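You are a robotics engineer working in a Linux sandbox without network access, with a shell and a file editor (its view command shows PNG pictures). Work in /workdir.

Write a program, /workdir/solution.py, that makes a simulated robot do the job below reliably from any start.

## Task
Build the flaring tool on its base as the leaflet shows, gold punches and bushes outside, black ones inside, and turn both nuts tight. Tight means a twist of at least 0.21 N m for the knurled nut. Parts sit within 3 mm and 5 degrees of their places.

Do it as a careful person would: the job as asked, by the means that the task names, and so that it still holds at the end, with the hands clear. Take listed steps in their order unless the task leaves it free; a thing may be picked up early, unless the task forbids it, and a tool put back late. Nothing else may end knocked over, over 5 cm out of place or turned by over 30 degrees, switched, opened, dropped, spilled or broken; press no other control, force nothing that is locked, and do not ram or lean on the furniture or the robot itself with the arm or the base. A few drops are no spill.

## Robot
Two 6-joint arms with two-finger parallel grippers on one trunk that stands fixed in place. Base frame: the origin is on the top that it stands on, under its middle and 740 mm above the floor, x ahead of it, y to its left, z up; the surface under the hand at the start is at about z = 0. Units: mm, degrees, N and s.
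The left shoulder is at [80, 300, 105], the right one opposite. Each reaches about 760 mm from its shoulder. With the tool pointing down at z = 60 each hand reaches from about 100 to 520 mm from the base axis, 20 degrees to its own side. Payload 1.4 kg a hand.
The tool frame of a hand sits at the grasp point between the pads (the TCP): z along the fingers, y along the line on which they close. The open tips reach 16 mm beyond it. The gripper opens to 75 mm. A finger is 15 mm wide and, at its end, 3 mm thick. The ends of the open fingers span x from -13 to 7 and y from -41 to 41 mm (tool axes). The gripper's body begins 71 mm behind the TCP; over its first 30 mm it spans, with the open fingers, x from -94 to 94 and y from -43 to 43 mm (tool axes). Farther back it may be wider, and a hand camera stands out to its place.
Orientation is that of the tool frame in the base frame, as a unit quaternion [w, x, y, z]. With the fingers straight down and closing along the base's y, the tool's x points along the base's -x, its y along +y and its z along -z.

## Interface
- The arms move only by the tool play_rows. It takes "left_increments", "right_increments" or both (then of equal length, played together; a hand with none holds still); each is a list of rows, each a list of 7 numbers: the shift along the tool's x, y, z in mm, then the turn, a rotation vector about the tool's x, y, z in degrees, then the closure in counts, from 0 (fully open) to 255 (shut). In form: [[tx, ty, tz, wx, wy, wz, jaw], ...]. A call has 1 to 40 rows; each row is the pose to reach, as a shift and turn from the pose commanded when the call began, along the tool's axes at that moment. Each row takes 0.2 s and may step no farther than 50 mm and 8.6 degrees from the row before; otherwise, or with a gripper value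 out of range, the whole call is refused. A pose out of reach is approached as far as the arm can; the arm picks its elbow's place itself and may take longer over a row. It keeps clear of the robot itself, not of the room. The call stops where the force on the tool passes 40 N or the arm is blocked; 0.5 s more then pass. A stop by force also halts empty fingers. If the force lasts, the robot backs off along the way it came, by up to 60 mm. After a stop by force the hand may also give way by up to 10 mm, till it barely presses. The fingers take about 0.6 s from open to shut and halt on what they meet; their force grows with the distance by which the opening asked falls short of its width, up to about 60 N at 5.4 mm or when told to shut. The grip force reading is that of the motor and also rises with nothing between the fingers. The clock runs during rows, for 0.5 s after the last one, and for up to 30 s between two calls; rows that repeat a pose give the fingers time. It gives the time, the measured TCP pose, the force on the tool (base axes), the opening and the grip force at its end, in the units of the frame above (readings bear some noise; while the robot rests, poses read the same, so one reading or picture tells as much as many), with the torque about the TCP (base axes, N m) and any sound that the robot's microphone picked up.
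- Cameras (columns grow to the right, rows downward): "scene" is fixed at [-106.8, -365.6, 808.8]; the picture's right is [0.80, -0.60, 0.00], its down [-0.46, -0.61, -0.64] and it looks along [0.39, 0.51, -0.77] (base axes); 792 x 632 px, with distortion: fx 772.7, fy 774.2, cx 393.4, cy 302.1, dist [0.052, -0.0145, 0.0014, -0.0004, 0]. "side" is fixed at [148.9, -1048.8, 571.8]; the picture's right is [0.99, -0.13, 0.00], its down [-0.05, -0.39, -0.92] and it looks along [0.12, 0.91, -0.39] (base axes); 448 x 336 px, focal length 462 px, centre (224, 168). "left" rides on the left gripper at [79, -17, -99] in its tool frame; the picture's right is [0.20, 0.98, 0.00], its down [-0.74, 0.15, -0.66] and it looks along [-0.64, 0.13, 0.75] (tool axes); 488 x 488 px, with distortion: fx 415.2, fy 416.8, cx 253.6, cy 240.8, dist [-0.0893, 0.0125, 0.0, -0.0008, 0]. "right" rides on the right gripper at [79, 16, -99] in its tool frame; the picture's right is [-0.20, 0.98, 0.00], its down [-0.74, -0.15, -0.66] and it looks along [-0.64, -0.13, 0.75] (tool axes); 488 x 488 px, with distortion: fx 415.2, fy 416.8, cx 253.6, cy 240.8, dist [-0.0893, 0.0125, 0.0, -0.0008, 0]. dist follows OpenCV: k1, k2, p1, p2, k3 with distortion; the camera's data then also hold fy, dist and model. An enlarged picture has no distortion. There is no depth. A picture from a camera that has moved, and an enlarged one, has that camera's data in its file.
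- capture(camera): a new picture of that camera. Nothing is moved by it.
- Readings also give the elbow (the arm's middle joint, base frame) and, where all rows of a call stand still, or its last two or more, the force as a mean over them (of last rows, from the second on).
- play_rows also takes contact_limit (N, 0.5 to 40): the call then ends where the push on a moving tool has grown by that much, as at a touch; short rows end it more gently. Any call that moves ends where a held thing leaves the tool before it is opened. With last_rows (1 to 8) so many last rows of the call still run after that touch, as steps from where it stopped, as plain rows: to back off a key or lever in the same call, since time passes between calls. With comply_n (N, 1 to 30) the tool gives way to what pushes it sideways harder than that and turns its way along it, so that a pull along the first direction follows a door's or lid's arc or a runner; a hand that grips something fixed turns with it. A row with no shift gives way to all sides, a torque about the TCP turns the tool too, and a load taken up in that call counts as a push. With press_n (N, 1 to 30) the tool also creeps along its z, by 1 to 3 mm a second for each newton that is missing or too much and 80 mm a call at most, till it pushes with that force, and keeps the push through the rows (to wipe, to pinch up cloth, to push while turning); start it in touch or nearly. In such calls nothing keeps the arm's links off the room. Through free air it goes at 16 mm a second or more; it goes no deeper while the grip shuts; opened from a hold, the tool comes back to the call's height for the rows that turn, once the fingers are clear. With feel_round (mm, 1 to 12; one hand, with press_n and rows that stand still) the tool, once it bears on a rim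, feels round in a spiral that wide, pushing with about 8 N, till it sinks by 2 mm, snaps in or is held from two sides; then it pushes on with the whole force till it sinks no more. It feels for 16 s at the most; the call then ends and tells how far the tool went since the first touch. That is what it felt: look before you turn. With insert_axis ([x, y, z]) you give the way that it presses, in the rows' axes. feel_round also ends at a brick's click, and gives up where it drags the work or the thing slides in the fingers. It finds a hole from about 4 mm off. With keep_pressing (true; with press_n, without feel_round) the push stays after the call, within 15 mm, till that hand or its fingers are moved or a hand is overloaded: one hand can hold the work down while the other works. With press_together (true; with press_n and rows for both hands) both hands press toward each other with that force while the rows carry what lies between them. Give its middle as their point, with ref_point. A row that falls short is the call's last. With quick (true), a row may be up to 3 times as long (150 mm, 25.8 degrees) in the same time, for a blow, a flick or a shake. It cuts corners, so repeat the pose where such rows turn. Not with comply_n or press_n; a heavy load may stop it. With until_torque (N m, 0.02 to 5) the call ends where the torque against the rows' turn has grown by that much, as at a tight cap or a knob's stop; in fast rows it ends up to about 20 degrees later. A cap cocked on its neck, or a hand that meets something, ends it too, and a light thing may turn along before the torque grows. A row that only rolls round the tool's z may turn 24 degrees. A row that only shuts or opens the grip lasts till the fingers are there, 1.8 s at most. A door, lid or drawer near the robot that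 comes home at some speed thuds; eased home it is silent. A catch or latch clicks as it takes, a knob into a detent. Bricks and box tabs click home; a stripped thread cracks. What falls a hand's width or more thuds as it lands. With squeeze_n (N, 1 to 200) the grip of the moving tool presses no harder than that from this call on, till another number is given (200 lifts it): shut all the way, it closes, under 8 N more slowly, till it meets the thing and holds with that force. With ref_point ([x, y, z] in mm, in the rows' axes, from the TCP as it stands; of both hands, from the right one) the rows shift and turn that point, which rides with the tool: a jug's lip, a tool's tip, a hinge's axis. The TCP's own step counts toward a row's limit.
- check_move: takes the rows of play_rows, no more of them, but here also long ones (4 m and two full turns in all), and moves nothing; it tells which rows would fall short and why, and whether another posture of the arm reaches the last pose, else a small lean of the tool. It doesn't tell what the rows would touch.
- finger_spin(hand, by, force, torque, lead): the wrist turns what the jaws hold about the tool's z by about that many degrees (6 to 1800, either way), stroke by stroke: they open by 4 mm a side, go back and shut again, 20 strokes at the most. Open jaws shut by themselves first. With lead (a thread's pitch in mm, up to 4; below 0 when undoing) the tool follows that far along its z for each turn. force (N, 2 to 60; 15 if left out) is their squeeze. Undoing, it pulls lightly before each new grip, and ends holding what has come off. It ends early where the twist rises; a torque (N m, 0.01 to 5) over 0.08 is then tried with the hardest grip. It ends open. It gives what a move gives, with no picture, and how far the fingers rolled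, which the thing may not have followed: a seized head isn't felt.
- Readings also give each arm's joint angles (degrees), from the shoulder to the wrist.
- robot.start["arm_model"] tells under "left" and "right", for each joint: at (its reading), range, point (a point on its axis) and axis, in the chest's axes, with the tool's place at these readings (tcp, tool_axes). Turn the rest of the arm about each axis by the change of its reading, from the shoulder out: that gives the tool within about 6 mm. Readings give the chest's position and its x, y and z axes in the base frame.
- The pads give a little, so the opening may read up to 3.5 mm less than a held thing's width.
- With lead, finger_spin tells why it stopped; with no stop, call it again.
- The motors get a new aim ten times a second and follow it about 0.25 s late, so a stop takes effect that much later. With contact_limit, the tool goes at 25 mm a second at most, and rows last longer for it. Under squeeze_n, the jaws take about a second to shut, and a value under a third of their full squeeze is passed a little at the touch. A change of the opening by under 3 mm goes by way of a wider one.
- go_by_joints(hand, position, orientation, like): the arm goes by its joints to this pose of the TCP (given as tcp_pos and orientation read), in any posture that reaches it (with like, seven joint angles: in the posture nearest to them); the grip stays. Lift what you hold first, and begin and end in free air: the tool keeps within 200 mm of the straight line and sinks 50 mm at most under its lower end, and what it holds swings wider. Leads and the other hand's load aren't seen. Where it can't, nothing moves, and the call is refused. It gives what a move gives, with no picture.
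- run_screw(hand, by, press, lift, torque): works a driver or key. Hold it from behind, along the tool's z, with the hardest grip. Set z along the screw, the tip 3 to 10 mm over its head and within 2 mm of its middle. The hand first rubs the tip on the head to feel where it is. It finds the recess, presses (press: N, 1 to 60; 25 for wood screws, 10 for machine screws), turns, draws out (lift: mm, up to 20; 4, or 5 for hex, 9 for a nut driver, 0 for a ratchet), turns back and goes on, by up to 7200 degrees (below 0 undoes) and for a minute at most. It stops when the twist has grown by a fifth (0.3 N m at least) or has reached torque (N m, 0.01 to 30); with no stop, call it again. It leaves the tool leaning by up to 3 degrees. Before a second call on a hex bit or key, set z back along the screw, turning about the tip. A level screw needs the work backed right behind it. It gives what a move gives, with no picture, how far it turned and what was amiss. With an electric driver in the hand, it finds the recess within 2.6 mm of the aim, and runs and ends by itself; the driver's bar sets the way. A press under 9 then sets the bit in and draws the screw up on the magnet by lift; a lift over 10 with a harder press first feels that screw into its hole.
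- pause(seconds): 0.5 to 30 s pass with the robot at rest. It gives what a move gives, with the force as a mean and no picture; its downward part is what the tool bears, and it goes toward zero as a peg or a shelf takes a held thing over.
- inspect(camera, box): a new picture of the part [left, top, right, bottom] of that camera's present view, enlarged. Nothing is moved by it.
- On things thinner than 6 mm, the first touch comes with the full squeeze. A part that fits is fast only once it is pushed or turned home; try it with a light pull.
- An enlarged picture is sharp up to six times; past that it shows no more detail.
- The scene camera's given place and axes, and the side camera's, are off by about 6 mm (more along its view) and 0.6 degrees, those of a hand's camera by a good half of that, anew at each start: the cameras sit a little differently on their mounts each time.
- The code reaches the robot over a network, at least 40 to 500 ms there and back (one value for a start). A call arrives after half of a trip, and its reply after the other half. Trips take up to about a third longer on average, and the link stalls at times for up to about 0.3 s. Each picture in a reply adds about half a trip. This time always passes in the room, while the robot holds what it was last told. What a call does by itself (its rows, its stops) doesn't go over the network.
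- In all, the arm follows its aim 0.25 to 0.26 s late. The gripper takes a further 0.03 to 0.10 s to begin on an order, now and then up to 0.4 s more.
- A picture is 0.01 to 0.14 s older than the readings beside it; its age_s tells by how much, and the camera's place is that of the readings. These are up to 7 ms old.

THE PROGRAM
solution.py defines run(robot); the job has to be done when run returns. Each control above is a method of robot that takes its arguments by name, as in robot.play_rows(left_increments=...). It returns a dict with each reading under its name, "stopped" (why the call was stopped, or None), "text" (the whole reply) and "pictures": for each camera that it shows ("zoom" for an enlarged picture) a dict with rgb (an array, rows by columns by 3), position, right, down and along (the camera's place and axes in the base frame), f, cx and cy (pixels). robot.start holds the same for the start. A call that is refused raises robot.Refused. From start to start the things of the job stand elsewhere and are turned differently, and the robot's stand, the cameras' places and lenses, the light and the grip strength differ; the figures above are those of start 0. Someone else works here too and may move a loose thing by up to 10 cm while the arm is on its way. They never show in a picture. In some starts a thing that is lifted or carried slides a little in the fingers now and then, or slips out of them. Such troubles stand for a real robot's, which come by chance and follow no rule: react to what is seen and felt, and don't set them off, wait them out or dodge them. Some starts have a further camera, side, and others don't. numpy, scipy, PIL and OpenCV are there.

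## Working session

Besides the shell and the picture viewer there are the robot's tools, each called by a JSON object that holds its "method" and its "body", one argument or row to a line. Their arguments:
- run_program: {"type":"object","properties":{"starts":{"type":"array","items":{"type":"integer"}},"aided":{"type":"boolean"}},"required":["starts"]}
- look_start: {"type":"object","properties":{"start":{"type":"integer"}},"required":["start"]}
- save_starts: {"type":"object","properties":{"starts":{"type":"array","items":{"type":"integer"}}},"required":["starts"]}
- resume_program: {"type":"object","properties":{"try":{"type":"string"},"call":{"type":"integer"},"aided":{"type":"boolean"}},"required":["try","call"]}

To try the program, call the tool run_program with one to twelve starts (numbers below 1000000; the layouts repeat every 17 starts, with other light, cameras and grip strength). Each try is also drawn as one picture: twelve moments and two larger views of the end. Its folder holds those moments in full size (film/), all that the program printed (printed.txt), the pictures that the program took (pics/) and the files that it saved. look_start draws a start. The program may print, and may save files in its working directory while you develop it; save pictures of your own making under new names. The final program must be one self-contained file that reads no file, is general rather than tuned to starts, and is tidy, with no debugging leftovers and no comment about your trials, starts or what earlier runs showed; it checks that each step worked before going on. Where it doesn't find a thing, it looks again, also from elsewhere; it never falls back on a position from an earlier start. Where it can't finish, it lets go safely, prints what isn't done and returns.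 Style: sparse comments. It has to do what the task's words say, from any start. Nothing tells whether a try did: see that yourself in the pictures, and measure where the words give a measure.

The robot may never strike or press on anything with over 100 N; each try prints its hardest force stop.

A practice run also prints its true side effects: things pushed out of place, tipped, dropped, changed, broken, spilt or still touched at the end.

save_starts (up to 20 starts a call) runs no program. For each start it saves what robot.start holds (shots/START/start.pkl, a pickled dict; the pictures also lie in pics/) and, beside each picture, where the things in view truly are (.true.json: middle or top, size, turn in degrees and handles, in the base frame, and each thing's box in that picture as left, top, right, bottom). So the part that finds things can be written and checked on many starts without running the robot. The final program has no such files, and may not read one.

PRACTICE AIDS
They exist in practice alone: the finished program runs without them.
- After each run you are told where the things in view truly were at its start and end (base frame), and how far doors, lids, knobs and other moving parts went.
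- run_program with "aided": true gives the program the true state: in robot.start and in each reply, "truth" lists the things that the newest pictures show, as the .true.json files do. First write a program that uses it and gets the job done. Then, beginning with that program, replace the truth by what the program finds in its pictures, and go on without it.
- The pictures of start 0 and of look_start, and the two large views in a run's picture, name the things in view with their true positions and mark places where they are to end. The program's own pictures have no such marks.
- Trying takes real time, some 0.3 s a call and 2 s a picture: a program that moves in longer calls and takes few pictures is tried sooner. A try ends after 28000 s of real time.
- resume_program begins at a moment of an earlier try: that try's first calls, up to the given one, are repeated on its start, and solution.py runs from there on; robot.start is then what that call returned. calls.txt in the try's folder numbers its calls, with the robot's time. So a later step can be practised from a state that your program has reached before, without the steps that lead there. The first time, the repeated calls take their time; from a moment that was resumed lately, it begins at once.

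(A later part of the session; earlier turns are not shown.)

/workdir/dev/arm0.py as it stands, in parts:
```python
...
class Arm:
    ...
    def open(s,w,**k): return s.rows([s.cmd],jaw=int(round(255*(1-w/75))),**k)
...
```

```bash
cd /workdir; cat src/g_find.py
```

```text
from f_calib import *


# ---------------------------------------------------------------- finding things

TABLE = np.array([(40.0, 720.0), (-640.0, 720.0)])


def colour_map(view, colour):
    """Where the picture has this colour, judged against the table's colour in the same camera."""
    if not hasattr(view, "shades"):
        c = np.log((cv2.GaussianBlur(view.rgb.astype(np.float32), (0, 0), 0.9) + 4) / (view.white + 4))
        view.shades = c.mean(2), c[..., 0] - c[..., 1], c[..., 1] - c[..., 2]
    light, red, yellow = view.shades
    if colour == "gold":
        return (yellow > 0.36) & (red > -0.1) & (red < 0.45)
    if colour == "red":
        return (red > 0.28) & (yellow < 0.1)
    if colour == "blue":
        return (yellow < -0.36) & (red + yellow < -0.6) & (light > -1.1)
    if colour == "black":
        return (light < -0.72) & (yellow < 0.12) & (red < 0.2) & (red + yellow > -0.75)
    if colour == "wood":
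        return (red > 0.07) & (red < 0.3) & (yellow > 0.08) & (yellow < 0.45)
    if colour == "steel":
        return (red + 1.5 * yellow - 0.2 * np.maximum(light, 0) < -0.2) & (light > -0.65) & (red + yellow > -0.6)
    table = (abs(red) < 0.09) & (yellow < 0.1) & (yellow - 0.3 * np.maximum(light, 0) > -0.11) & (light > -0.7)
    return table if colour == "table" else ~table & ~colour_map(view, "wood")


def sample(view, image, P):
    """The image's value where each point falls, 0 where it cannot be seen."""
    uv = view.project(P)
    ok = view.shows(uv, 1)
    out = np.zeros(ok.shape, np.float32)
    u, v = np.round(uv[ok]).astype(int).T
    out[ok] = image[v, u]
    return out


def colour_share(view, thing, others=()):
    """How much of what can be seen of a thing has its colour."""
    hulls = [s.corners() for s in thing.solids()[:None if thing.shape.round else 1]]
    if thing.shape is DOWEL and abs(thing.T[2, 2]) > 0.8:
        hulls = [H[H[:, 2] > thing.centre[2]] for H in hulls]
    v, u = np.nonzero(view.paint(hulls) > view.mask)
    pick = slice(None, None, len(u) // 300 + 1)
    u, v = u[pick], v[pick]
    P = view.eye + view.ray(np.stack([u, v], 1)) * (norm(thing.centre - view.eye) - thing.shape.hi[1])
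    seen = colour_map(view, thing.shape.colour)[v, u][~hidden(P, view.eye, others)]
    return seen.sum() / max(len(seen), 1)


def seen_share(view, thing, others=()):
    P = apply(thing.T, thing.shape.edges[::len(thing.shape.edges) // 60, 0])
    return (view.shows(view.project(P)) & ~hidden(P + 3 * unit(view.eye - P), view.eye, others, 1.0)).mean()


def looks_right(view, fit, others, least):
    """Steel may glare, so the colour is not asked for where a whole plate fits well."""
    thing = Thing(fit.things[0].shape, fit.T)
    return colour_share(view, thing, others) > least or (
        thing.shape in PLATES and fit.support > 0.68 and seen_share(view, thing, others) > 0.7)


def outline_guesses(view, shape, known, count):
    """The level poses at which a plate's top best meets edges in the picture, redrawn as if seen from above."""
    reach, top, found = 200 if view.arm else 400, shape.hi[2], []
    middle = view.ground(view.size * (0.5, 0.4 if view.arm else 0.5), top)
    blank = np.zeros((2 * reach, 2 * reach, 3))
    above = View({"f": 8000, "cx": reach, "cy": reach, "rgb": blank}, shift(*middle) @ shift(z=1e4) @ DOWN)
    poses = shift(*middle[:2]) @ turn(2, np.arange(0, 180, 3))
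    outlines = [visible_edges(above, [Thing(shape, T)])[1:] for T in poses]
    uv = np.float32(view.project(above.ground(np.moveaxis(np.indices(above.size)[::-1], 0, -1), top)))
    above.rgb = cv2.remap(view.rgb, uv, None, cv2.INTER_LINEAR)
    taken = view.mask | view.cover(t for t in known if t.shape is not RACK)
    above.mask = cv2.dilate(cv2.remap(taken, uv, None, cv2.INTER_NEAREST, borderValue=1), np.ones((5, 5)))
    peaks = [(votes, shift(*(above.ground(above.c + d, top) - middle)) @ T)
             for T, outline in zip(poses, outlines) for votes, d in best_shifts(above, *outline, reach, count)]
    for _, T in sorted(peaks, key=lambda p: -p[0]):
        if len(found) < count and all(norm((T - other)[:3, 3]) > 12 for other in found):
            found.append(T)
            yield T


def slab_guesses(view, shape, z, known, count):
    """The level poses, with the underside at z, at which a big thing's top best covers its colour."""
    lo, hi = shape.solids[0].corners().min(0), shape.solids[0].corners().max(0)
    x, y = grid(np.linspace(lo[0] + 5, hi[0] - 5, 10), np.linspace(lo[1] + 5, hi[1] - 5, 5))
    inner = np.stack([x, y, np.full_like(x, hi[2])], 1)
    rim = (abs(x - x.mean()) > np.ptp(x) / 2.01, abs(y) > np.ptp(y) / 2.01)
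    outer = np.concatenate([inner[rim[k]] + 15 * np.sign(inner[rim[k]] - inner.mean(0)) * np.eye(3)[k] for k in (0, 1)])
    image = colour_map(view, shape.colour) * np.float32(2) - 1
    image[view.cover(t for t in known if t.shape.colour == shape.colour or t.shape is LEAFLET) > 0] = -1
    if shape is RACK:
        image[view.cover(t for t in known if t.shape in PLATES) > 0] = 0
    if shape is LEAFLET:
        x, y = grid(np.arange(470, 680, 10), np.arange(-350, 400, 12))
        inner = grid((4, 40, 90, 140), np.linspace(-203, 203, 16), [0]).T
        outer = np.concatenate([apply(inv(LEAFLET_SLANT), grid([-12], np.linspace(-200, 200, 14), [0]).T),
                                grid((10, 30, 50, 70), (-238, -222, 222, 238), [0]).T])
        turns = turn(2, np.arange(-15, 16, 2.5)) @ LEAFLET_SLANT
    else:
        x, y = grid(*(np.arange(*span, hi[1] / 13 + 3) for span in TABLE))
        near = cv2.dilate(np.where(view.mask, 0, image), np.ones((7, 7)))
        ok = np.sum([sample(view, near, np.stack([x + u, y + v, 0 * x + z + hi[2]], 1)) > 0
                     for u, v in grid((-0.6, 0, 0.6), (-0.6, 0, 0.6)).T * hi[1]], 0) > 2
        x, y, turns = x[ok], y[ok], turn(2, np.arange(0, 360 if shape is BOARD else 180, 5))
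    terms = [(image, inner), (-image, outer)]
    if shape is BOARD:
        terms += [(colour_map(view, colour) * np.float32(1.5),
                   np.concatenate([grid((u - 5, u + 5), (v - 5, v + 5), [w + part.hi[2] - 3]).T
                                   for part, u, v, w in BOARD_STOCK if part.colour == colour]))
                  for colour in ("gold", "blue", "black")]
    at = np.stack([x, y, 0 * x + z], 1)
    score = np.array([sum(sample(view, values, at[:, None] + apply(R, P)).mean(1) for values, P in terms) for R in turns])
    found = []
    while len(found) < count and score.size and score.max() > 0.4:
        k, i = np.unravel_index(score.argmax(), score.shape)
        found += [shift(*at[i]) @ turns[k] @ R for R in turn(2, [0, 90] if shape is RACK else [0])]
        score[:, norm(at - at[i], axis=1) < (60 if shape is BOARD else 30)] = -2
    return found


def stocked(board):
    return [Thing(shape, board.T @ shift(x, y, z), board) for shape, x, y, z in BOARD_STOCK]


def find_slab(view, shape, known):
    """The best place of a big thing in a view, with its worth."""
    others, loose, found = solids_of(known), shape in PLATES, [(0.0, None)]
    for T in itertools.chain(slab_guesses(view, shape, 12 * loose, known, 6),
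                             outline_guesses(view, shape, known, 3) if loose else ()):
        thing = Thing(shape, T)
        fit = Fit(view, [thing] + (stocked(thing) if shape is BOARD else []),
                  (12, 12, 10, 6, 5, 3) if loose else (12, 12, 5, 0.7, 0.7, 3), others,
                  T[:3, :3] if loose else np.eye(3), 5, 16 if loose else 40, spins(UP, 4.5), 2)
        thing.T = fit.T
        log('      slab', shape.name, thing.centre, round(fit.support, 2), round(colour_share(view, thing, others), 2), round(seen_share(view, thing), 2))
        if seen_share(view, thing) > 0.35 and looks_right(view, fit, others, 0.35):
            found.append((fit.support, thing))
        if found[-1][0] > 0.8:
            break
    return max(found, key=lambda f: f[0])


def floor_under(P, supports):
    z = np.zeros(P.shape[:-1])
    for s in supports:
        over = (abs(s.local(P))[..., :2] < s.half[:2]).all(-1)
        z = np.maximum(z, over * (s.T[2, 3] + s.half[2]))
    return z


def skin(shape, spacing):
    """Points on a shape's edges and barrels."""
    P = [shape.edges[::max(1, round(spacing / shape.pitch)), 0]]
    for x, y, r, z0, z1 in shape.barrels:
        a, z = grid(np.arange(8) * np.pi / 4, np.arange(z0, z1, spacing))
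        P.append(np.stack([x + r * np.cos(a), y + r * np.sin(a), z], 1))
    return np.concatenate(P)


def height_above(shape, T, supports):
    P = apply(T, skin(shape, 3))
    return (P[..., 2] - floor_under(P, supports)).min(-1)


def resting_tilts(shape):
    if shape in PUNCH.values():
        return 83, 180
    if shape in BUSH.values():
        return 0, 82, 90, 180
    return (0, 90, 180) if shape is NUT else (0, 90)


def pin_guesses(view, shape, blob, corner, supports):
    """Poses of a turned part whose silhouette best matches a blob, with how well they do."""
    v, u = np.nonzero(blob)
    uv = np.array([u.mean(), v.mean()]) + corner
    middle = (shape.lo + shape.hi) / 2
    near = [s for s in supports if min(s.distance(view.ground(uv, z)) for z in (10, 40)) < 22]
    levels = {0} | {round(s.T[2, 3] + s.extent[2]) for s in near}
    stances = [(tilt, level, 0.1 * (tilt == 180)) for tilt in resting_tilts(shape) for level in levels]
    stances += [(0, level - shape.shank, 0.05) for level in levels if 0 < shape.shank < level]
    stances += [(tilt, 0, 0.12) for tilt in (35, 50, 65, 115, 135) if near and shape.hi[2] > 20]
    found = []
    for tilt, level, odd in stances:
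        for R in turn(2, np.arange(0, 360, 15) if tilt % 180 else [0]) @ turn(1, tilt):
            hulls = [apply(R, s.corners() - middle) for s in shape.solids]
            low = min(H[:, 2].min() for H in hulls)
            for cut in (-20, 3, 18) if shape is DOWEL and tilt == 0 else [-99]:
                part = [np.maximum(H, (-99, -99, cut)) for H in hulls]
                lump = np.average([H.mean(0) for H in part], 0, [s.half[0] * s.half[2] for s in shape.solids])
                centre = view.ground(uv, level - low + lump[2]) - lump
                canvas = np.zeros(blob.shape, np.uint8)
                for H in part:
                    outline = cv2.convexHull(np.int32((view.project(H + centre) - corner) * 4))
                    cv2.fillConvexPoly(canvas, outline, 1, shift=2)
                overlap = (canvas & blob).sum() / (canvas | blob).sum()
                found.append((overlap - odd, tilt, level, shift(*centre) @ R @ shift(*-middle)))
    found.sort(key=lambda f: -f[0])
    out = []
    for overlap, tilt, level, T in found[:60]:
        if overlap > max(0.25, found[0][0] - 0.25) and sum(o[1:3] == (tilt, level) for o in out) < 2:
            if level not in levels or -8 < height_above(shape, T, near) < 3:
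                out.append((overlap, tilt, level, T))
    return [(overlap, T) for overlap, _, _, T in out[:5]]


def blobs(view, colour, blank):
    """Patches of one colour, each as a cut-out mask, the cut-out's corner and its area in square mm."""
    image = np.uint8(colour_map(view, colour) & (blank == 0) & (view.mask == 0))
    image = cv2.morphologyEx(image, cv2.MORPH_CLOSE, np.ones((3, 3)))
    count, labels, stats, centres = cv2.connectedComponentsWithStats(image)
    for k in range(1, count):
        x, y, w, h, pixels = stats[k]
        scale = view.scale(view.ground(centres[k], 10))
        if pixels > 10 and 25 < pixels / scale ** 2 < 1800 and max(w, h) < 60 * scale:
            pad = int(20 * scale)
            blob = np.pad(np.uint8(labels[y:y + h, x:x + w] == k), pad)
            cv2.fillPoly(blob, cv2.findContours(blob, cv2.RETR_EXTERNAL, cv2.CHAIN_APPROX_NONE)[0], 1)
            yield blob, np.array([x - pad, y - pad]), view.ground(centres[k], 10)


def find_pins(view, shapes, known):
    """The turned parts of these shapes that a view shows besides the known things, each with its worth."""
    others, found = solids_of(known), []
    supports = solids_of(t for t in known if not t.shape.round and t.shape is not LEAFLET)
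    bores = [rod(apply(t.T, (x, y, z - 1)), apply(t.T, (x, y, z)), r + 2) for t in known for x, y, z, r, _ in t.shape.holes]
    for colour in sorted({shape.colour for shape in shapes}):
        alike = [t for t in known if t.shape.colour == colour or t.shape.round or t.shape is LEAFLET]
        covered = solids_of(alike) + bores + solids_of(t for t in known if t.shape is BASE)[1:]
        blank = view.paint([Solid(s.T, s.half + 2, s.rounded).corners() for s in covered])
        for blob, corner, at in blobs(view, colour, blank):
            if not ((TABLE[:, 0] < at[:2]) & (at[:2] < TABLE[:, 1])).all():
                continue
            fits = [(0.0, None)]
            for shape in (s for s in PINS if s.colour == colour):
                for overlap, T in pin_guesses(view, shape, blob, corner, supports):
                    lying = lies(shape, T)
                    fit = Fit(view, [Thing(shape, T)], (4, 4, 1, 1 + 2 * lying, 1 + 2 * lying, 8), others, reach=2,
                              search=6, tries=spins(UP, 8 * lying, 4), keep=2 - lying)
                    if fit.support > 0.45 and seen_share(view, Thing(shape, fit.T), others) > 0.6:
                        fits.append((fit.score + fit.support / 2 + overlap / 2, Thing(shape, fit.T)))
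            worth, thing = max(fits, key=lambda f: f[0])
            if thing:
                log('      pin', thing.shape.name, thing.centre, round(worth, 2), 'tilt', round(angle(thing.T[:3, 2], UP)), round(heading(thing.T[:3, 2])))
            if worth > 0.75 and thing.shape in shapes:
                found.append((worth, thing))
    return found


def fit_tumbled(view, thing, others):
    """The pose of a turned part in a close view, however it may have come to rest."""
    shape = thing.shape
    poses = [shift(*thing.centre) @ turn(2, yaw) @ turn(1, tilt) @ shift(z=-shape.hi[2] / 2) for tilt in range(0, 181, 30)
             for yaw in np.arange(0, 360, 360 / (1 + int(11 * np.sin(np.radians(tilt)))))]
    return max((Fit(view, [Thing(shape, T)], (6, 6, 6, 15, 15, 15), others, reach=4, search=14, keep=1) for T in poses),
               key=lambda fit: fit.score * (fit.count > 60))
```

```bash
cd /workdir; cat tools/stats.py; cat tools/par.sh; cat dev/t_plan.py; python3 - <<'E'
import glob,re,collections
C=collections.defaultdict(collections.Counter)
for f in sorted(glob.glob('runs/03[01]_start*/log.txt')):
    part=None; seq=[]
    for l in open(f):
        w=l.split()
        if len(w)>3 and w[2]=='==':
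            if part: C[part][' '.join(seq)]+=1
            part=' '.join(w[3:5]).replace('gold ','').replace('black ','').replace(' left','').replace(' right',''); seq=[]
        if len(w)>3 and w[2]=='push': seq.append({'0':'p','1.3':'s','2.6':'S'}[w[3]])
        if len(w)>3 and w[2]=='place': seq.append('|')
    if part: C[part][' '.join(seq)]+=1
for p,c in C.items():
    print(p, [(k.replace(' ',''),v) for k,v in c.most_common()])
E
```

```text
import sys,re,collections
for d in sys.argv[1:]:
    L=open(d+'/log.txt').read().split('\n'); cur=None; out=[]; sb=collections.Counter(); stops=[]
    for l in L:
        m=re.match(r'\s*(\d+)\s+(\d+) == (.*?) (left|right) ',l)
        if m: cur=[m.group(3),m.group(4)[0],0,'seat' in l,int(m.group(1))]; out.append(cur)
        if ' place ' in l and cur: cur[2]+=1
        if 'SETBACK' in l: sb[l.split('SETBACK ')[1][:60]]+=1
        if 'passed its limit' in l or 'blocked' in l: stops.append(re.sub(r'\s+',' ',l)[:110])
    print(d,'t',L[-2].split()[:2],' '.join('%s%s%s'%(o[0].replace('black ','b').replace('gold ','g').replace(' plate','P'),'' if o[3] else '>','' if o[2]<2 else '(x%d)'%o[2]) for o in out))
    for k,v in sb.items(): print('     ',v,k)
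    for s in stops[:6]: print('     ',s)
#!/bin/bash
# par.sh script mode ids... : runs on 2 cores
export OMP_NUM_THREADS=1 OPENBLAS_NUM_THREADS=1; s=$1; m=$2; shift 2; cd /workdir/dev
printf '%s\n' "$@" | xargs -P2 -I{} python3 $s $m {} 2>&1 | sort -n -s -k1,1
from benches import *
def lean_of(stop):
    G=inv(stop.tool)@stop.part; return round(float(angle(G[:3,2],-UP)*np.sign(G[0,2])))
def pos(T): return '(%d,%d,%d)'%(T[0,3],T[1,3],heading(T[:2,0]))
THR=float(os.environ.get('THR',45))
def sim(b,out,parts=True):
    t0=time.time()
    for _ in range(8):
        if awkwardness(b,b.base.T)<THR: break
        p=plan_drag(b)
        if not p: break
        stop,pull,ways,blockers=p
        if blockers:
            c,s,T=plan_aside(b,blockers[0],avoid=[Thing(BASE,w).solids()[0] for w in ways[::3]])
            out.append('clear %s %.0f'%(blockers[0].shape.name,c))
            if not s: break
            blockers[0].T=T; continue
        a=awkwardness(b,b.base.T); old=b.base.T; b.relocate(b.base,ways[-1])
        out.append('drag %s lean %d %s>%s %.0f>%.0f'%(stop.arm.name[0],lean_of(stop),pos(old),pos(b.base.T),a,awkwardness(b,b.base.T)))
    out.append('awk %.0f t%.0f'%(awkwardness(b,b.base.T),time.time()-t0))
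    for x in (-80,80):
        a,y,sp=plan_strokes(b,apply(b.base.T,(x,0,0))); out.append('%s%d'%(a and a.name[0],sp))
    if not parts: return
    for step in assembly_steps():
        for _ in range(14):
            seats=[s for s in step if not s.thing]
            if not seats: break
            t0=time.time(); thing,stop,goal=plan_step(b,seats)
            nm=''.join(w[:2] for w in thing.shape.name.split())
            if isinstance(goal,Seat):
                G=(inv(stop.tool)@stop.part)[None]; s2=seat_site(b,stop.arm,thing,G,goal).best(0,0.5)
                if not s2: print(out,stop.arm.name,lean_of(stop),stop.cost,goal.shape.name,thing.shape.name)
                out.append('%s:%s%d/%.0f/%.0f%s'%(nm,stop.arm.name[0].upper(),lean_of(stop),stop.cost,s2.cost,'' if time.time()-t0<8 else ' t%.0f'%(time.time()-t0)))
                goal.thing=thing; thing.on=b.base; thing.T=b.base.T@goal.T
            else:
                out.append('[%s:%s%d/%.0f %s>%s t%.0f]'%(nm,stop.arm.name[0].upper(),lean_of(stop),stop.cost,pos(thing.T),pos(goal),time.time()-t0)); thing.T=goal; thing.on=None; thing.staged+=1
        else: out.append('LOOP')
if __name__=='__main__':
    parts=sys.argv[1]=='all'
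    for n in map(int,sys.argv[2:]):
        b=bench_of(n); out=[]
        for a in b.arms: a.read=a.rest.copy()
        try: sim(b,out,parts)
        except Trouble as e: out.append('FAIL %s'%e)
        print(n,' '.join(out),flush=True)
drag [('', 12)]
dowel [('|pp', 15), ('|psSps', 1)]
die plate [('|', 21), ('|pp', 6), ('', 3)]
bush [('|pp', 24)]
collar [('|ppp', 12)]
spring [('|ppp', 11), ('|pppsS', 1)]
punch plate [('|ppp', 6), ('', 1)]
punch [('', 10), ('|ppsS|ppsS|ppp', 5), ('|ppsSp', 4), ('|ppp', 4), ('|ppsS|ppp', 3), ('|ppsp', 2), ('|ppsS|ppsSp', 1), ('|ppsS|ppsS|ppsS|pppsS', 1), ('|ppsS|ppsS|ppsS|ppp', 1), ('|ppsS|ppsS|ppps', 1), ('|ppsS|ppsS|ppsS|ppsps', 1)]
backing plate [('|ppp', 5)]
nut [('', 10), ('|pp', 8), ('|psS|pp', 1)]
```

```bash
cd /workdir; for s in 51 55; do echo start $s; awk '/== (gold|black) punch/{p=1} /== backing/{p=0} p' runs/031_start$s/log.txt | grep -E "==|place|push|at gate|grip|STOP" | cut -c1-170; done | head -150
```

```text
start 51
1693 1351 == black punch left [242.5 308.8   5.1] seat 4 [  0.  -0.  11.  -0. -60.  -0.]
1705 1363   grip 10.4
1709 1366   place 10.087256604135446 10.0 [-11.5  -4.5 147.   35.8  59.7 -93.3]
1727 1377   at gate 30 0.7 [-0.8  0. ] [ 0.2 -0.  -0.   0.2  0.3  0.3]
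1729 1379   push 0 21 21.6 [ 0.2 -0.5] [0.0, 0.9, 1.5]
1735 1383   at gate 18 1.6 [-0.8  0.5] [ 0.   0.3 -0.3  0.5  0.2  0.3]
1741 1385   push 0 9 16.1 [ 0.3 -0.7] [0.1, 5.6, 7.3]
1756 1388   push 1.3 9 16.4 [-0.1 -1. ] [2.9, 7.7, 4.1]
1767 1390    STOP play_rows 905 stopped in row 8 (left hand): the force on the tool changed by as much as was asked; the commanded pose now lies on the row's line, as far
1767 1390   push 2.6 9 16.8 [-1.  -1.1] [0.0, -0.1, 0.1]
1770 1391   place 10.106849830639892 10.0 [-11.5  -4.6 147.2  35.6  59.6 -93.4]
1783 1399   at gate 30 1.1 [-0.5 -0.4] [ 0.2  0.1  0.1 -0.1  0.8 -0. ]
1785 1401   push 0 21 21.0 [-1.   0.7] [-0.4, 0.1, 1.2]
1790 1405   at gate 18 1.7 [-0.1 -0.3] [ 0.   0.1  0.1 -0.2  0.4 -0.3]
1795 1406   push 0 9 15.3 [-0.5 -0.7] [-1.0, 5.6, 5.9]
1809 1409   push 1.3 9 15.5 [-0.6 -0.4] [3.1, 2.8, 2.5]
1824 1412   push 2.6 9 10.1 [-0.5 -0.6] [4.2, 0.8, -0.8]
1827 1413   push 0 8.5 9.5 [-0.2  0.3] [-0.9, -0.6, 0.7]
1837 1422 == gold punch left [561.8 207.1   5. ] seat 4 [ -0.   0.  11.   0. -60.  -0.]
1850 1438   grip 10.4
1854 1440   place 9.932483282119037 10.0 [-11.2   0.7 142.5  35.4  60.2 -92.8]
1870 1452   at gate 30 0.1 [-1.  -0.7] [-0.2 -0.3  0.4 -0.8  0.7 -0.7]
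1872 1453   push 0 21 21.9 [-1.  -0.2] [-1.4, -0.3, 0.8]
1878 1457   at gate 18 1.3 [-0.4 -0.4] [-0.2 -0.2 -0.  -0.5  0.2 -0.5]
1883 1459   push 0 9 15.4 [-0.9 -0.6] [-0.8, 3.0, 5.8]
1897 1462   push 1.3 9 15.6 [-0.7 -0.5] [2.1, 2.6, 3.2]
1912 1465   push 2.6 9 9.3 [0.3 0.2] [3.1, 1.6, -0.5]
1915 1466   push 0 8.5 9.3 [0.3 0.2] [2.5, 1.1, -0.6]
1927 1474 == black punch left [560.4 361.1   5.1] seat 16 [-0.  0. 11. -0. 55. -0.]
1942 1492   grip 10.6
1946 1494   place 13.022264485866334 6.0 [-25.7 -23.1 141.9  39.1  55.9  60.9]
1963 1505   at gate 30 0.5 [-0.2  0.1] [-0.1 -0.2  0.1 -0.5  0.3 -0.4]
1965 1507   push 0 21 21.3 [-0.5 -0.1] [1.9, -0.8, 1.8]
1971 1511   at gate 18 0.8 [0.5 0.6] [-0.3 -0.1  0.1 -0.8  0.3 -0.7]
1976 1513    STOP play_rows 998 stopped in row 4 (left hand): the force on the tool changed by as much as was asked; the commanded pose now lies on the row's line, as far
1976 1513   push 0 9 15.4 [ 0.  -0.4] [-3.7, 2.2, 2.3]
1983 1514    STOP play_rows 999 stopped in row 2 (left hand): the force on the tool changed by as much as was asked; the commanded pose now lies on the row's line, as far
1983 1514   push 1.3 9 15.4 [-0.4 -0.4] [0.5, 2.3, 3.1]
1993 1516    STOP play_rows 1000 stopped in row 7 (left hand): the force on the tool changed by as much as was asked; the commanded pose now lies on the row's line, as fa
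1993 1516   push 2.6 9 14.9 [-0.4 -0.9] [-3.5, 5.4, 6.4]
1998 1518   place 12.828861119176054 6.0 [-25.5 -23.7 142.5  38.4  56.2  61. ]
2007 1524   at gate 30 2.2 [-0.7 -1. ] [-0.  -0.1 -0.1 -0.3  0.1 -0.6]
2009 1526   push 0 21 21.1 [-1.4 -0.5] [2.0, -0.1, 0.2]
2014 1530   at gate 18 0.2 [0.7 0.4] [ 0.1 -0.3 -0.2  0.1  0.2 -0.3]
2019 1531   push 0 9 10.5 [-0.6 -0.4] [0.4, 1.4, 2.2]
2024 1533   push 0 4.5 6.4 [0.3 0.4] [2.5, 0.0, 2.2]
2029 1536 == gold punch left [348.8 239.9   4.9] seat 11 [ -0.  -0.  13.   0. -65.  -0.]
2041 1553   grip 10.4
2044 1555   place 11.362242632401262 10.0 [-11.7   7.8 141.1  58.2  62.4 -60.6]
2058 1568   at gate 30 1.2 [-0.   0.4] [-0.2  0.2 -0.2  0.2  0.  -0. ]
2060 1569   push 0 21 20.5 [ 0.2 -0.2] [-1.6, -0.8, 0.7]
2065 1574   at gate 18 0.6 [-0.4  0.4] [-0.2  0.4 -0.5  0.7  0.3  0.4]
2071 1575   push 0 9 16.3 [ 0.2 -0.5] [1.2, 3.8, 6.7]
2084 1578   push 1.3 9 16.8 [ 0.3 -1. ] [3.5, 4.2, 2.8]
2094 1580    STOP play_rows 1052 stopped in row 8 (left hand): the force on the tool changed by as much as was asked; the commanded pose now lies on the row's line, as fa
2094 1580   push 2.6 9 18.2 [-0.5 -1.6] [2.0, 1.4, -1.3]
2098 1582   place 11.201663273251361 10.0 [-12.1   5.5 141.2  57.6  60.7 -63.2]
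2108 1590   at gate 30 0.9 [-0.1 -0.1] [ 0.1 -0.3  0.3 -0.3  0.9 -0.7]
2109 1591   push 0 21 21.2 [0.5 0.2] [1.3, -0.9, -0.1]
2115 1596   at gate 18 1.7 [-0.1  0.1] [-0.   0.3 -0.   0.2  0.5 -0.1]
2119 1597   push 0 9 15.8 [-0.2 -0.5] [0.0, 4.1, 7.6]
2133 1600   push 1.3 9 16.1 [-0.2 -1.1] [4.3, 7.3, 4.8]
2139 1602    STOP play_rows 1071 stopped in row 7 (left hand): the force on the tool changed by as much as was asked; the commanded pose now lies on the row's line, as fa
2139 1602   push 2.6 9 17.3 [-1.1 -0.8] [-0.5, -0.2, 2.0]
2141 1604   place 11.210421850427878 10.0 [-11.9   6.4 141.   58.1  61.3 -62.2]
2150 1612   at gate 30 0.6 [ 0.3 -0.5] [ 0.  -0.   0.   0.4  0.7  0. ]
2151 1613   push 0 21 20.8 [ 0. -0.] [0.6, -0.5, 0.9]
2156 1617   at gate 18 2.1 [-0.1  0.5] [-0.2 -0.3 -0.1  0.2  0.6 -0.4]
2159 1619   push 0 9 13.1 [-0.9 -1.1] [-1.6, 1.4, 2.4]
2163 1620   push 0 8.5 10.9 [-0.4 -1. ] [-2.1, -1.3, 1.3]
start 55
 931  692 == gold punch right [441.7 -66.6   4.9] seat 7 [ -0.  -0.  11.  -0. -50.  -0.]
 947  712   grip 10.6
 950  714   place 8.552092280036696 6.0 [ 18.  -18.8 148.6  43.6 -49.1  99.4]
 967  727   at gate 30 1.2 [-0.2  0.4] [ 0.   0.4 -0.2  0.1 -0.4 -0.3]
 969  729   push 0 21 21.3 [0.8 0.4] [0.4, -1.6, 2.3]
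 974  733   at gate 18 1.7 [-0.6  0.2] [-0.1 -0.1  0.1 -0.1 -0.3 -0.1]
 979  734   push 0 9 15.7 [-1.1  0.3] [2.4, -8.7, 9.8]
 994  737   push 1.3 9 16.3 [-1.   1.2] [0.7, -5.7, 6.6]
1008  740    STOP play_rows 500 stopped in row 11 (right hand): the force on the tool changed by as much as was asked; the commanded pose now lies on the row's line, as f
1008  740   push 2.6 9 15.7 [-0.4  1. ] [-0.8, -2.5, 1.5]
1011  742   place 8.615695455935501 6.0 [ 18.  -18.7 148.6  43.7 -49.2  99.3]
1021  749   at gate 30 1.1 [-0.4  0.1] [ 0.1 -0.2 -0.  -0.2 -0.2  0.1]
1023  751   push 0 21 22.2 [-0.7  0.3] [0.4, -0.7, 0.8]
1028  755   at gate 18 1.1 [0.1 0.3] [-0.1  0.1 -0.1  0.3  0.1 -0.1]
1033  757    STOP play_rows 517 stopped in row 4 (right hand): the force on the tool changed by as much as was asked; the commanded pose now lies on the row's line, as fa
1033  757   push 0 9 16.5 [-0.1 -0.2] [0.7, -2.1, -1.4]
1040  758    STOP play_rows 518 stopped in row 3 (right hand): the force on the tool changed by as much as was asked; the commanded pose now lies on the row's line, as fa
1040  758   push 1.3 9 16.6 [-0.3  0.4] [1.9, -3.4, 1.7]
1048  760    STOP play_rows 519 stopped in row 4 (right hand): the force on the tool changed by as much as was asked; the commanded pose now lies on the row's line, as fa
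1048  760   push 2.6 9 17.0 [-0.3  1.5] [-1.2, -1.6, 0.0]
1051  761   place 10.240779447806332 10.0 [ 16.5 -17.3 150.2  41.3 -52.7  97.6]
1060  768   at gate 30 0.4 [-0.4 -0.4] [-0.1 -0.   0.  -0.2 -0.8  0.1]
1063  770   push 0 21 20.8 [-0.2 -0.1] [0.1, 0.2, 1.9]
1068  774   at gate 18 2.0 [-0.2 -0.4] [-0.1  0.3  0.2 -0.5 -1.2 -0.1]
1070  775   push 0 9 9.0 [0.1 0.1] [1.5, 0.8, 1.5]
1073  776   push 0 8.5 8.5 [0.1 0.4] [-1.7, -0.3, 0.6]
1086  785 == gold punch left [484.2  37.7   4.9] seat 9 [ -0.   0.  11.   0. -50.   0.]
1105  807   grip 10.2
1109  809   place 8.930562939868235 6.0 [ -44.2   27.2   99.2   41.8   48.3 -106.6]
1126  822   at gate 30 0.4 [-0.3  0.3] [-0.4  0.  -0.1  0.1  0.4  0. ]
1127  823   push 0 21 22.4 [-0.5  0.4] [-0.3, 1.3, 2.0]
1132  828   at gate 18 1.0 [0.1 0.4] [-0.4  0.2 -0.2  0.3  0.3 -0. ]
1138  829   push 0 9 15.7 [-0.5 -0.9] [2.1, 5.1, 6.2]
1152  832   push 1.3 9 16.0 [-0.4 -0.7] [5.4, 2.4, 5.7]
1167  835   push 2.6 9 16.1 [-0.6 -0.9] [6.7, 3.4, 6.0]
1172  837   place 7.499781517536356 3.0 [ -44.2   27.2   98.9   42.2   48.2 -106.5]
1184  844   at gate 30 1.0 [-0.7 -0.4] [-0.3  0.2  0.  -0.1  0.2 -0.1]
1185  846   push 0 21 21.5 [-0.2 -0.4] [0.2, 0.2, 1.8]
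1190  850   at gate 18 -0.9 [0.4 1. ] [-0.3  0.   0.1 -0.1  0.3 -0.1]
1196  851   push 0 9 15.4 [-0.7 -0.2] [-3.5, 6.3, 4.6]
1211  854   push 1.3 9 15.7 [-0.9 -0.4] [3.5, 3.1, 6.3]
1228  857   push 2.6 9 15.9 [-1.  -0.3] [6.8, 1.9, 5.6]
1235  859   place 7.522176232858663 3.0 [ -44.2   27.3   99.    42.1   48.4 -106.5]
1246  867   at gate 30 2.0 [-0. -0.] [-0.3  0.1  0.1 -0.2  0.3  0.1]
1247  868   push 0 21 21.4 [-0.   0.5] [0.2, 0.5, 2.0]
1253  872   at gate 18 1.0 [-0.8  0. ] [-0.3 -0.   0.2 -0.2  0.3 -0.1]
1257  874   push 0 9 11.8 [-0.9 -0.4] [-0.5, -0.1, 1.7]
1263  875   push 0 1.5 3.8 [-0.9 -0.5] [0.5, 0.2, 1.7]
1275  884 == black punch left [363.1 350.4   4.9] seat 4 [ 0.  0. 11.  0. 75. -0.]
1290  899   grip 10.6
1295  901   place 16.707486477066603 3.0 [-60.9   0.7 145.2 -39.   17.    3.8]
1312  913   at gate 30 1.3 [ 0.9 -0.5] [-0.3  0.1 -0.1 -0.6  0.1 -0.5]
1315  914   push 0 21 22.7 [ 1.  -0.1] [0.2, 0.2, 1.8]
1321  918   at gate 18 1.0 [0.1 0.4] [-0.2 -0.   0.1 -0.5  0.2 -0.2]
1325  920   push 0 9 9.4 [-0.5  0.6] [-1.1, 0.9, 2.2]
1331  921   push 0 1.5 2.3 [-0.2  0.5] [-1.7, 1.6, 3.7]
1343  925 == black punch right [484.9 -15.1   4.8] seat 17 [ 0.  0. 11.  0. 55. -0.]
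1363  946   grip 10.6
1367  949   place 9.98890198395693 3.0 [ 82.1 -26.1 140.7  39.1  51.   57.8]
1382  959   at gate 30 0.4 [-0.7  0.8] [-0.3 -0.2  0.1 -0.5  0.2 -0.6]
1384  961   push 0 21 22.4 [ 0.5 -0.3] [-1.4, 0.1, 1.2]
1390  965   at gate 18 1.1 [-0.2 -0.5] [-0.3 -0.1  0.1 -0.7 -0.1 -0.5]
1396  966    STOP play_rows 678 stopped in row 4 (right hand): the force on the tool changed by as much as was asked; the commanded pose now lies on the row's line, as fa
1396  966   push 0 9 16.5 [0.8 0.3] [-3.0, -2.4, 0.6]
1403  967    STOP play_rows 679 stopped in row 2 (right hand): the force on the tool changed by as much as was asked; the commanded pose now lies on the row's line, as fa
1403  967   push 1.3 9 16.3 [1.  0.6] [-1.4, -3.0, 1.5]
1409  969    STOP play_rows 680 stopped in row 2 (right hand): the force on the tool changed by as much as was asked; the commanded pose now lies on the row's line, as fa
1409  969   push 2.6 9 16.3 [1.  0.5] [-1.5, -1.7, 2.9]
1413  970   place 10.288459497348963 3.0 [ 82.8 -26.3 141.2  38.7  52.   58.2]
1423  977   at gate 30 1.1 [ 0.2 -0.5] [ 0.   0.1 -0.1 -0.2  0.3  0.2]
1425  979   push 0 21 21.2 [0.1 0.6] [-1.2, -0.1, 1.3]
1431  983   at gate 18 2.0 [ 0.7 -0.2] [-0.1 -0.1 -0.1 -0.1 -0.1 -0.4]
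1437  984    STOP play_rows 696 stopped in row 4 (right hand): the force on the tool changed by as much as was asked; the commanded pose now lies on the row's line, as fa
1437  984   push 0 9 16.1 [ 0.3 -0.4] [-0.3, -3.0, -1.1]
1442  986    STOP play_rows 697 stopped in row 2 (right hand): the force on the tool changed by as much as was asked; the commanded pose now lies on the row's line, as fa
1443  986   push 1.3 9 16.0 [ 0.6 -0.5] [-2.4, -1.0, 2.7]
1450  987    STOP play_rows 698 stopped in row 3 (right hand): the force on the tool changed by as much as was asked; the commanded pose now lies on the row's line, as fa
1450  987   push 2.6 9 15.8 [ 0.8 -0.5] [-0.4, -2.8, 2.5]
```

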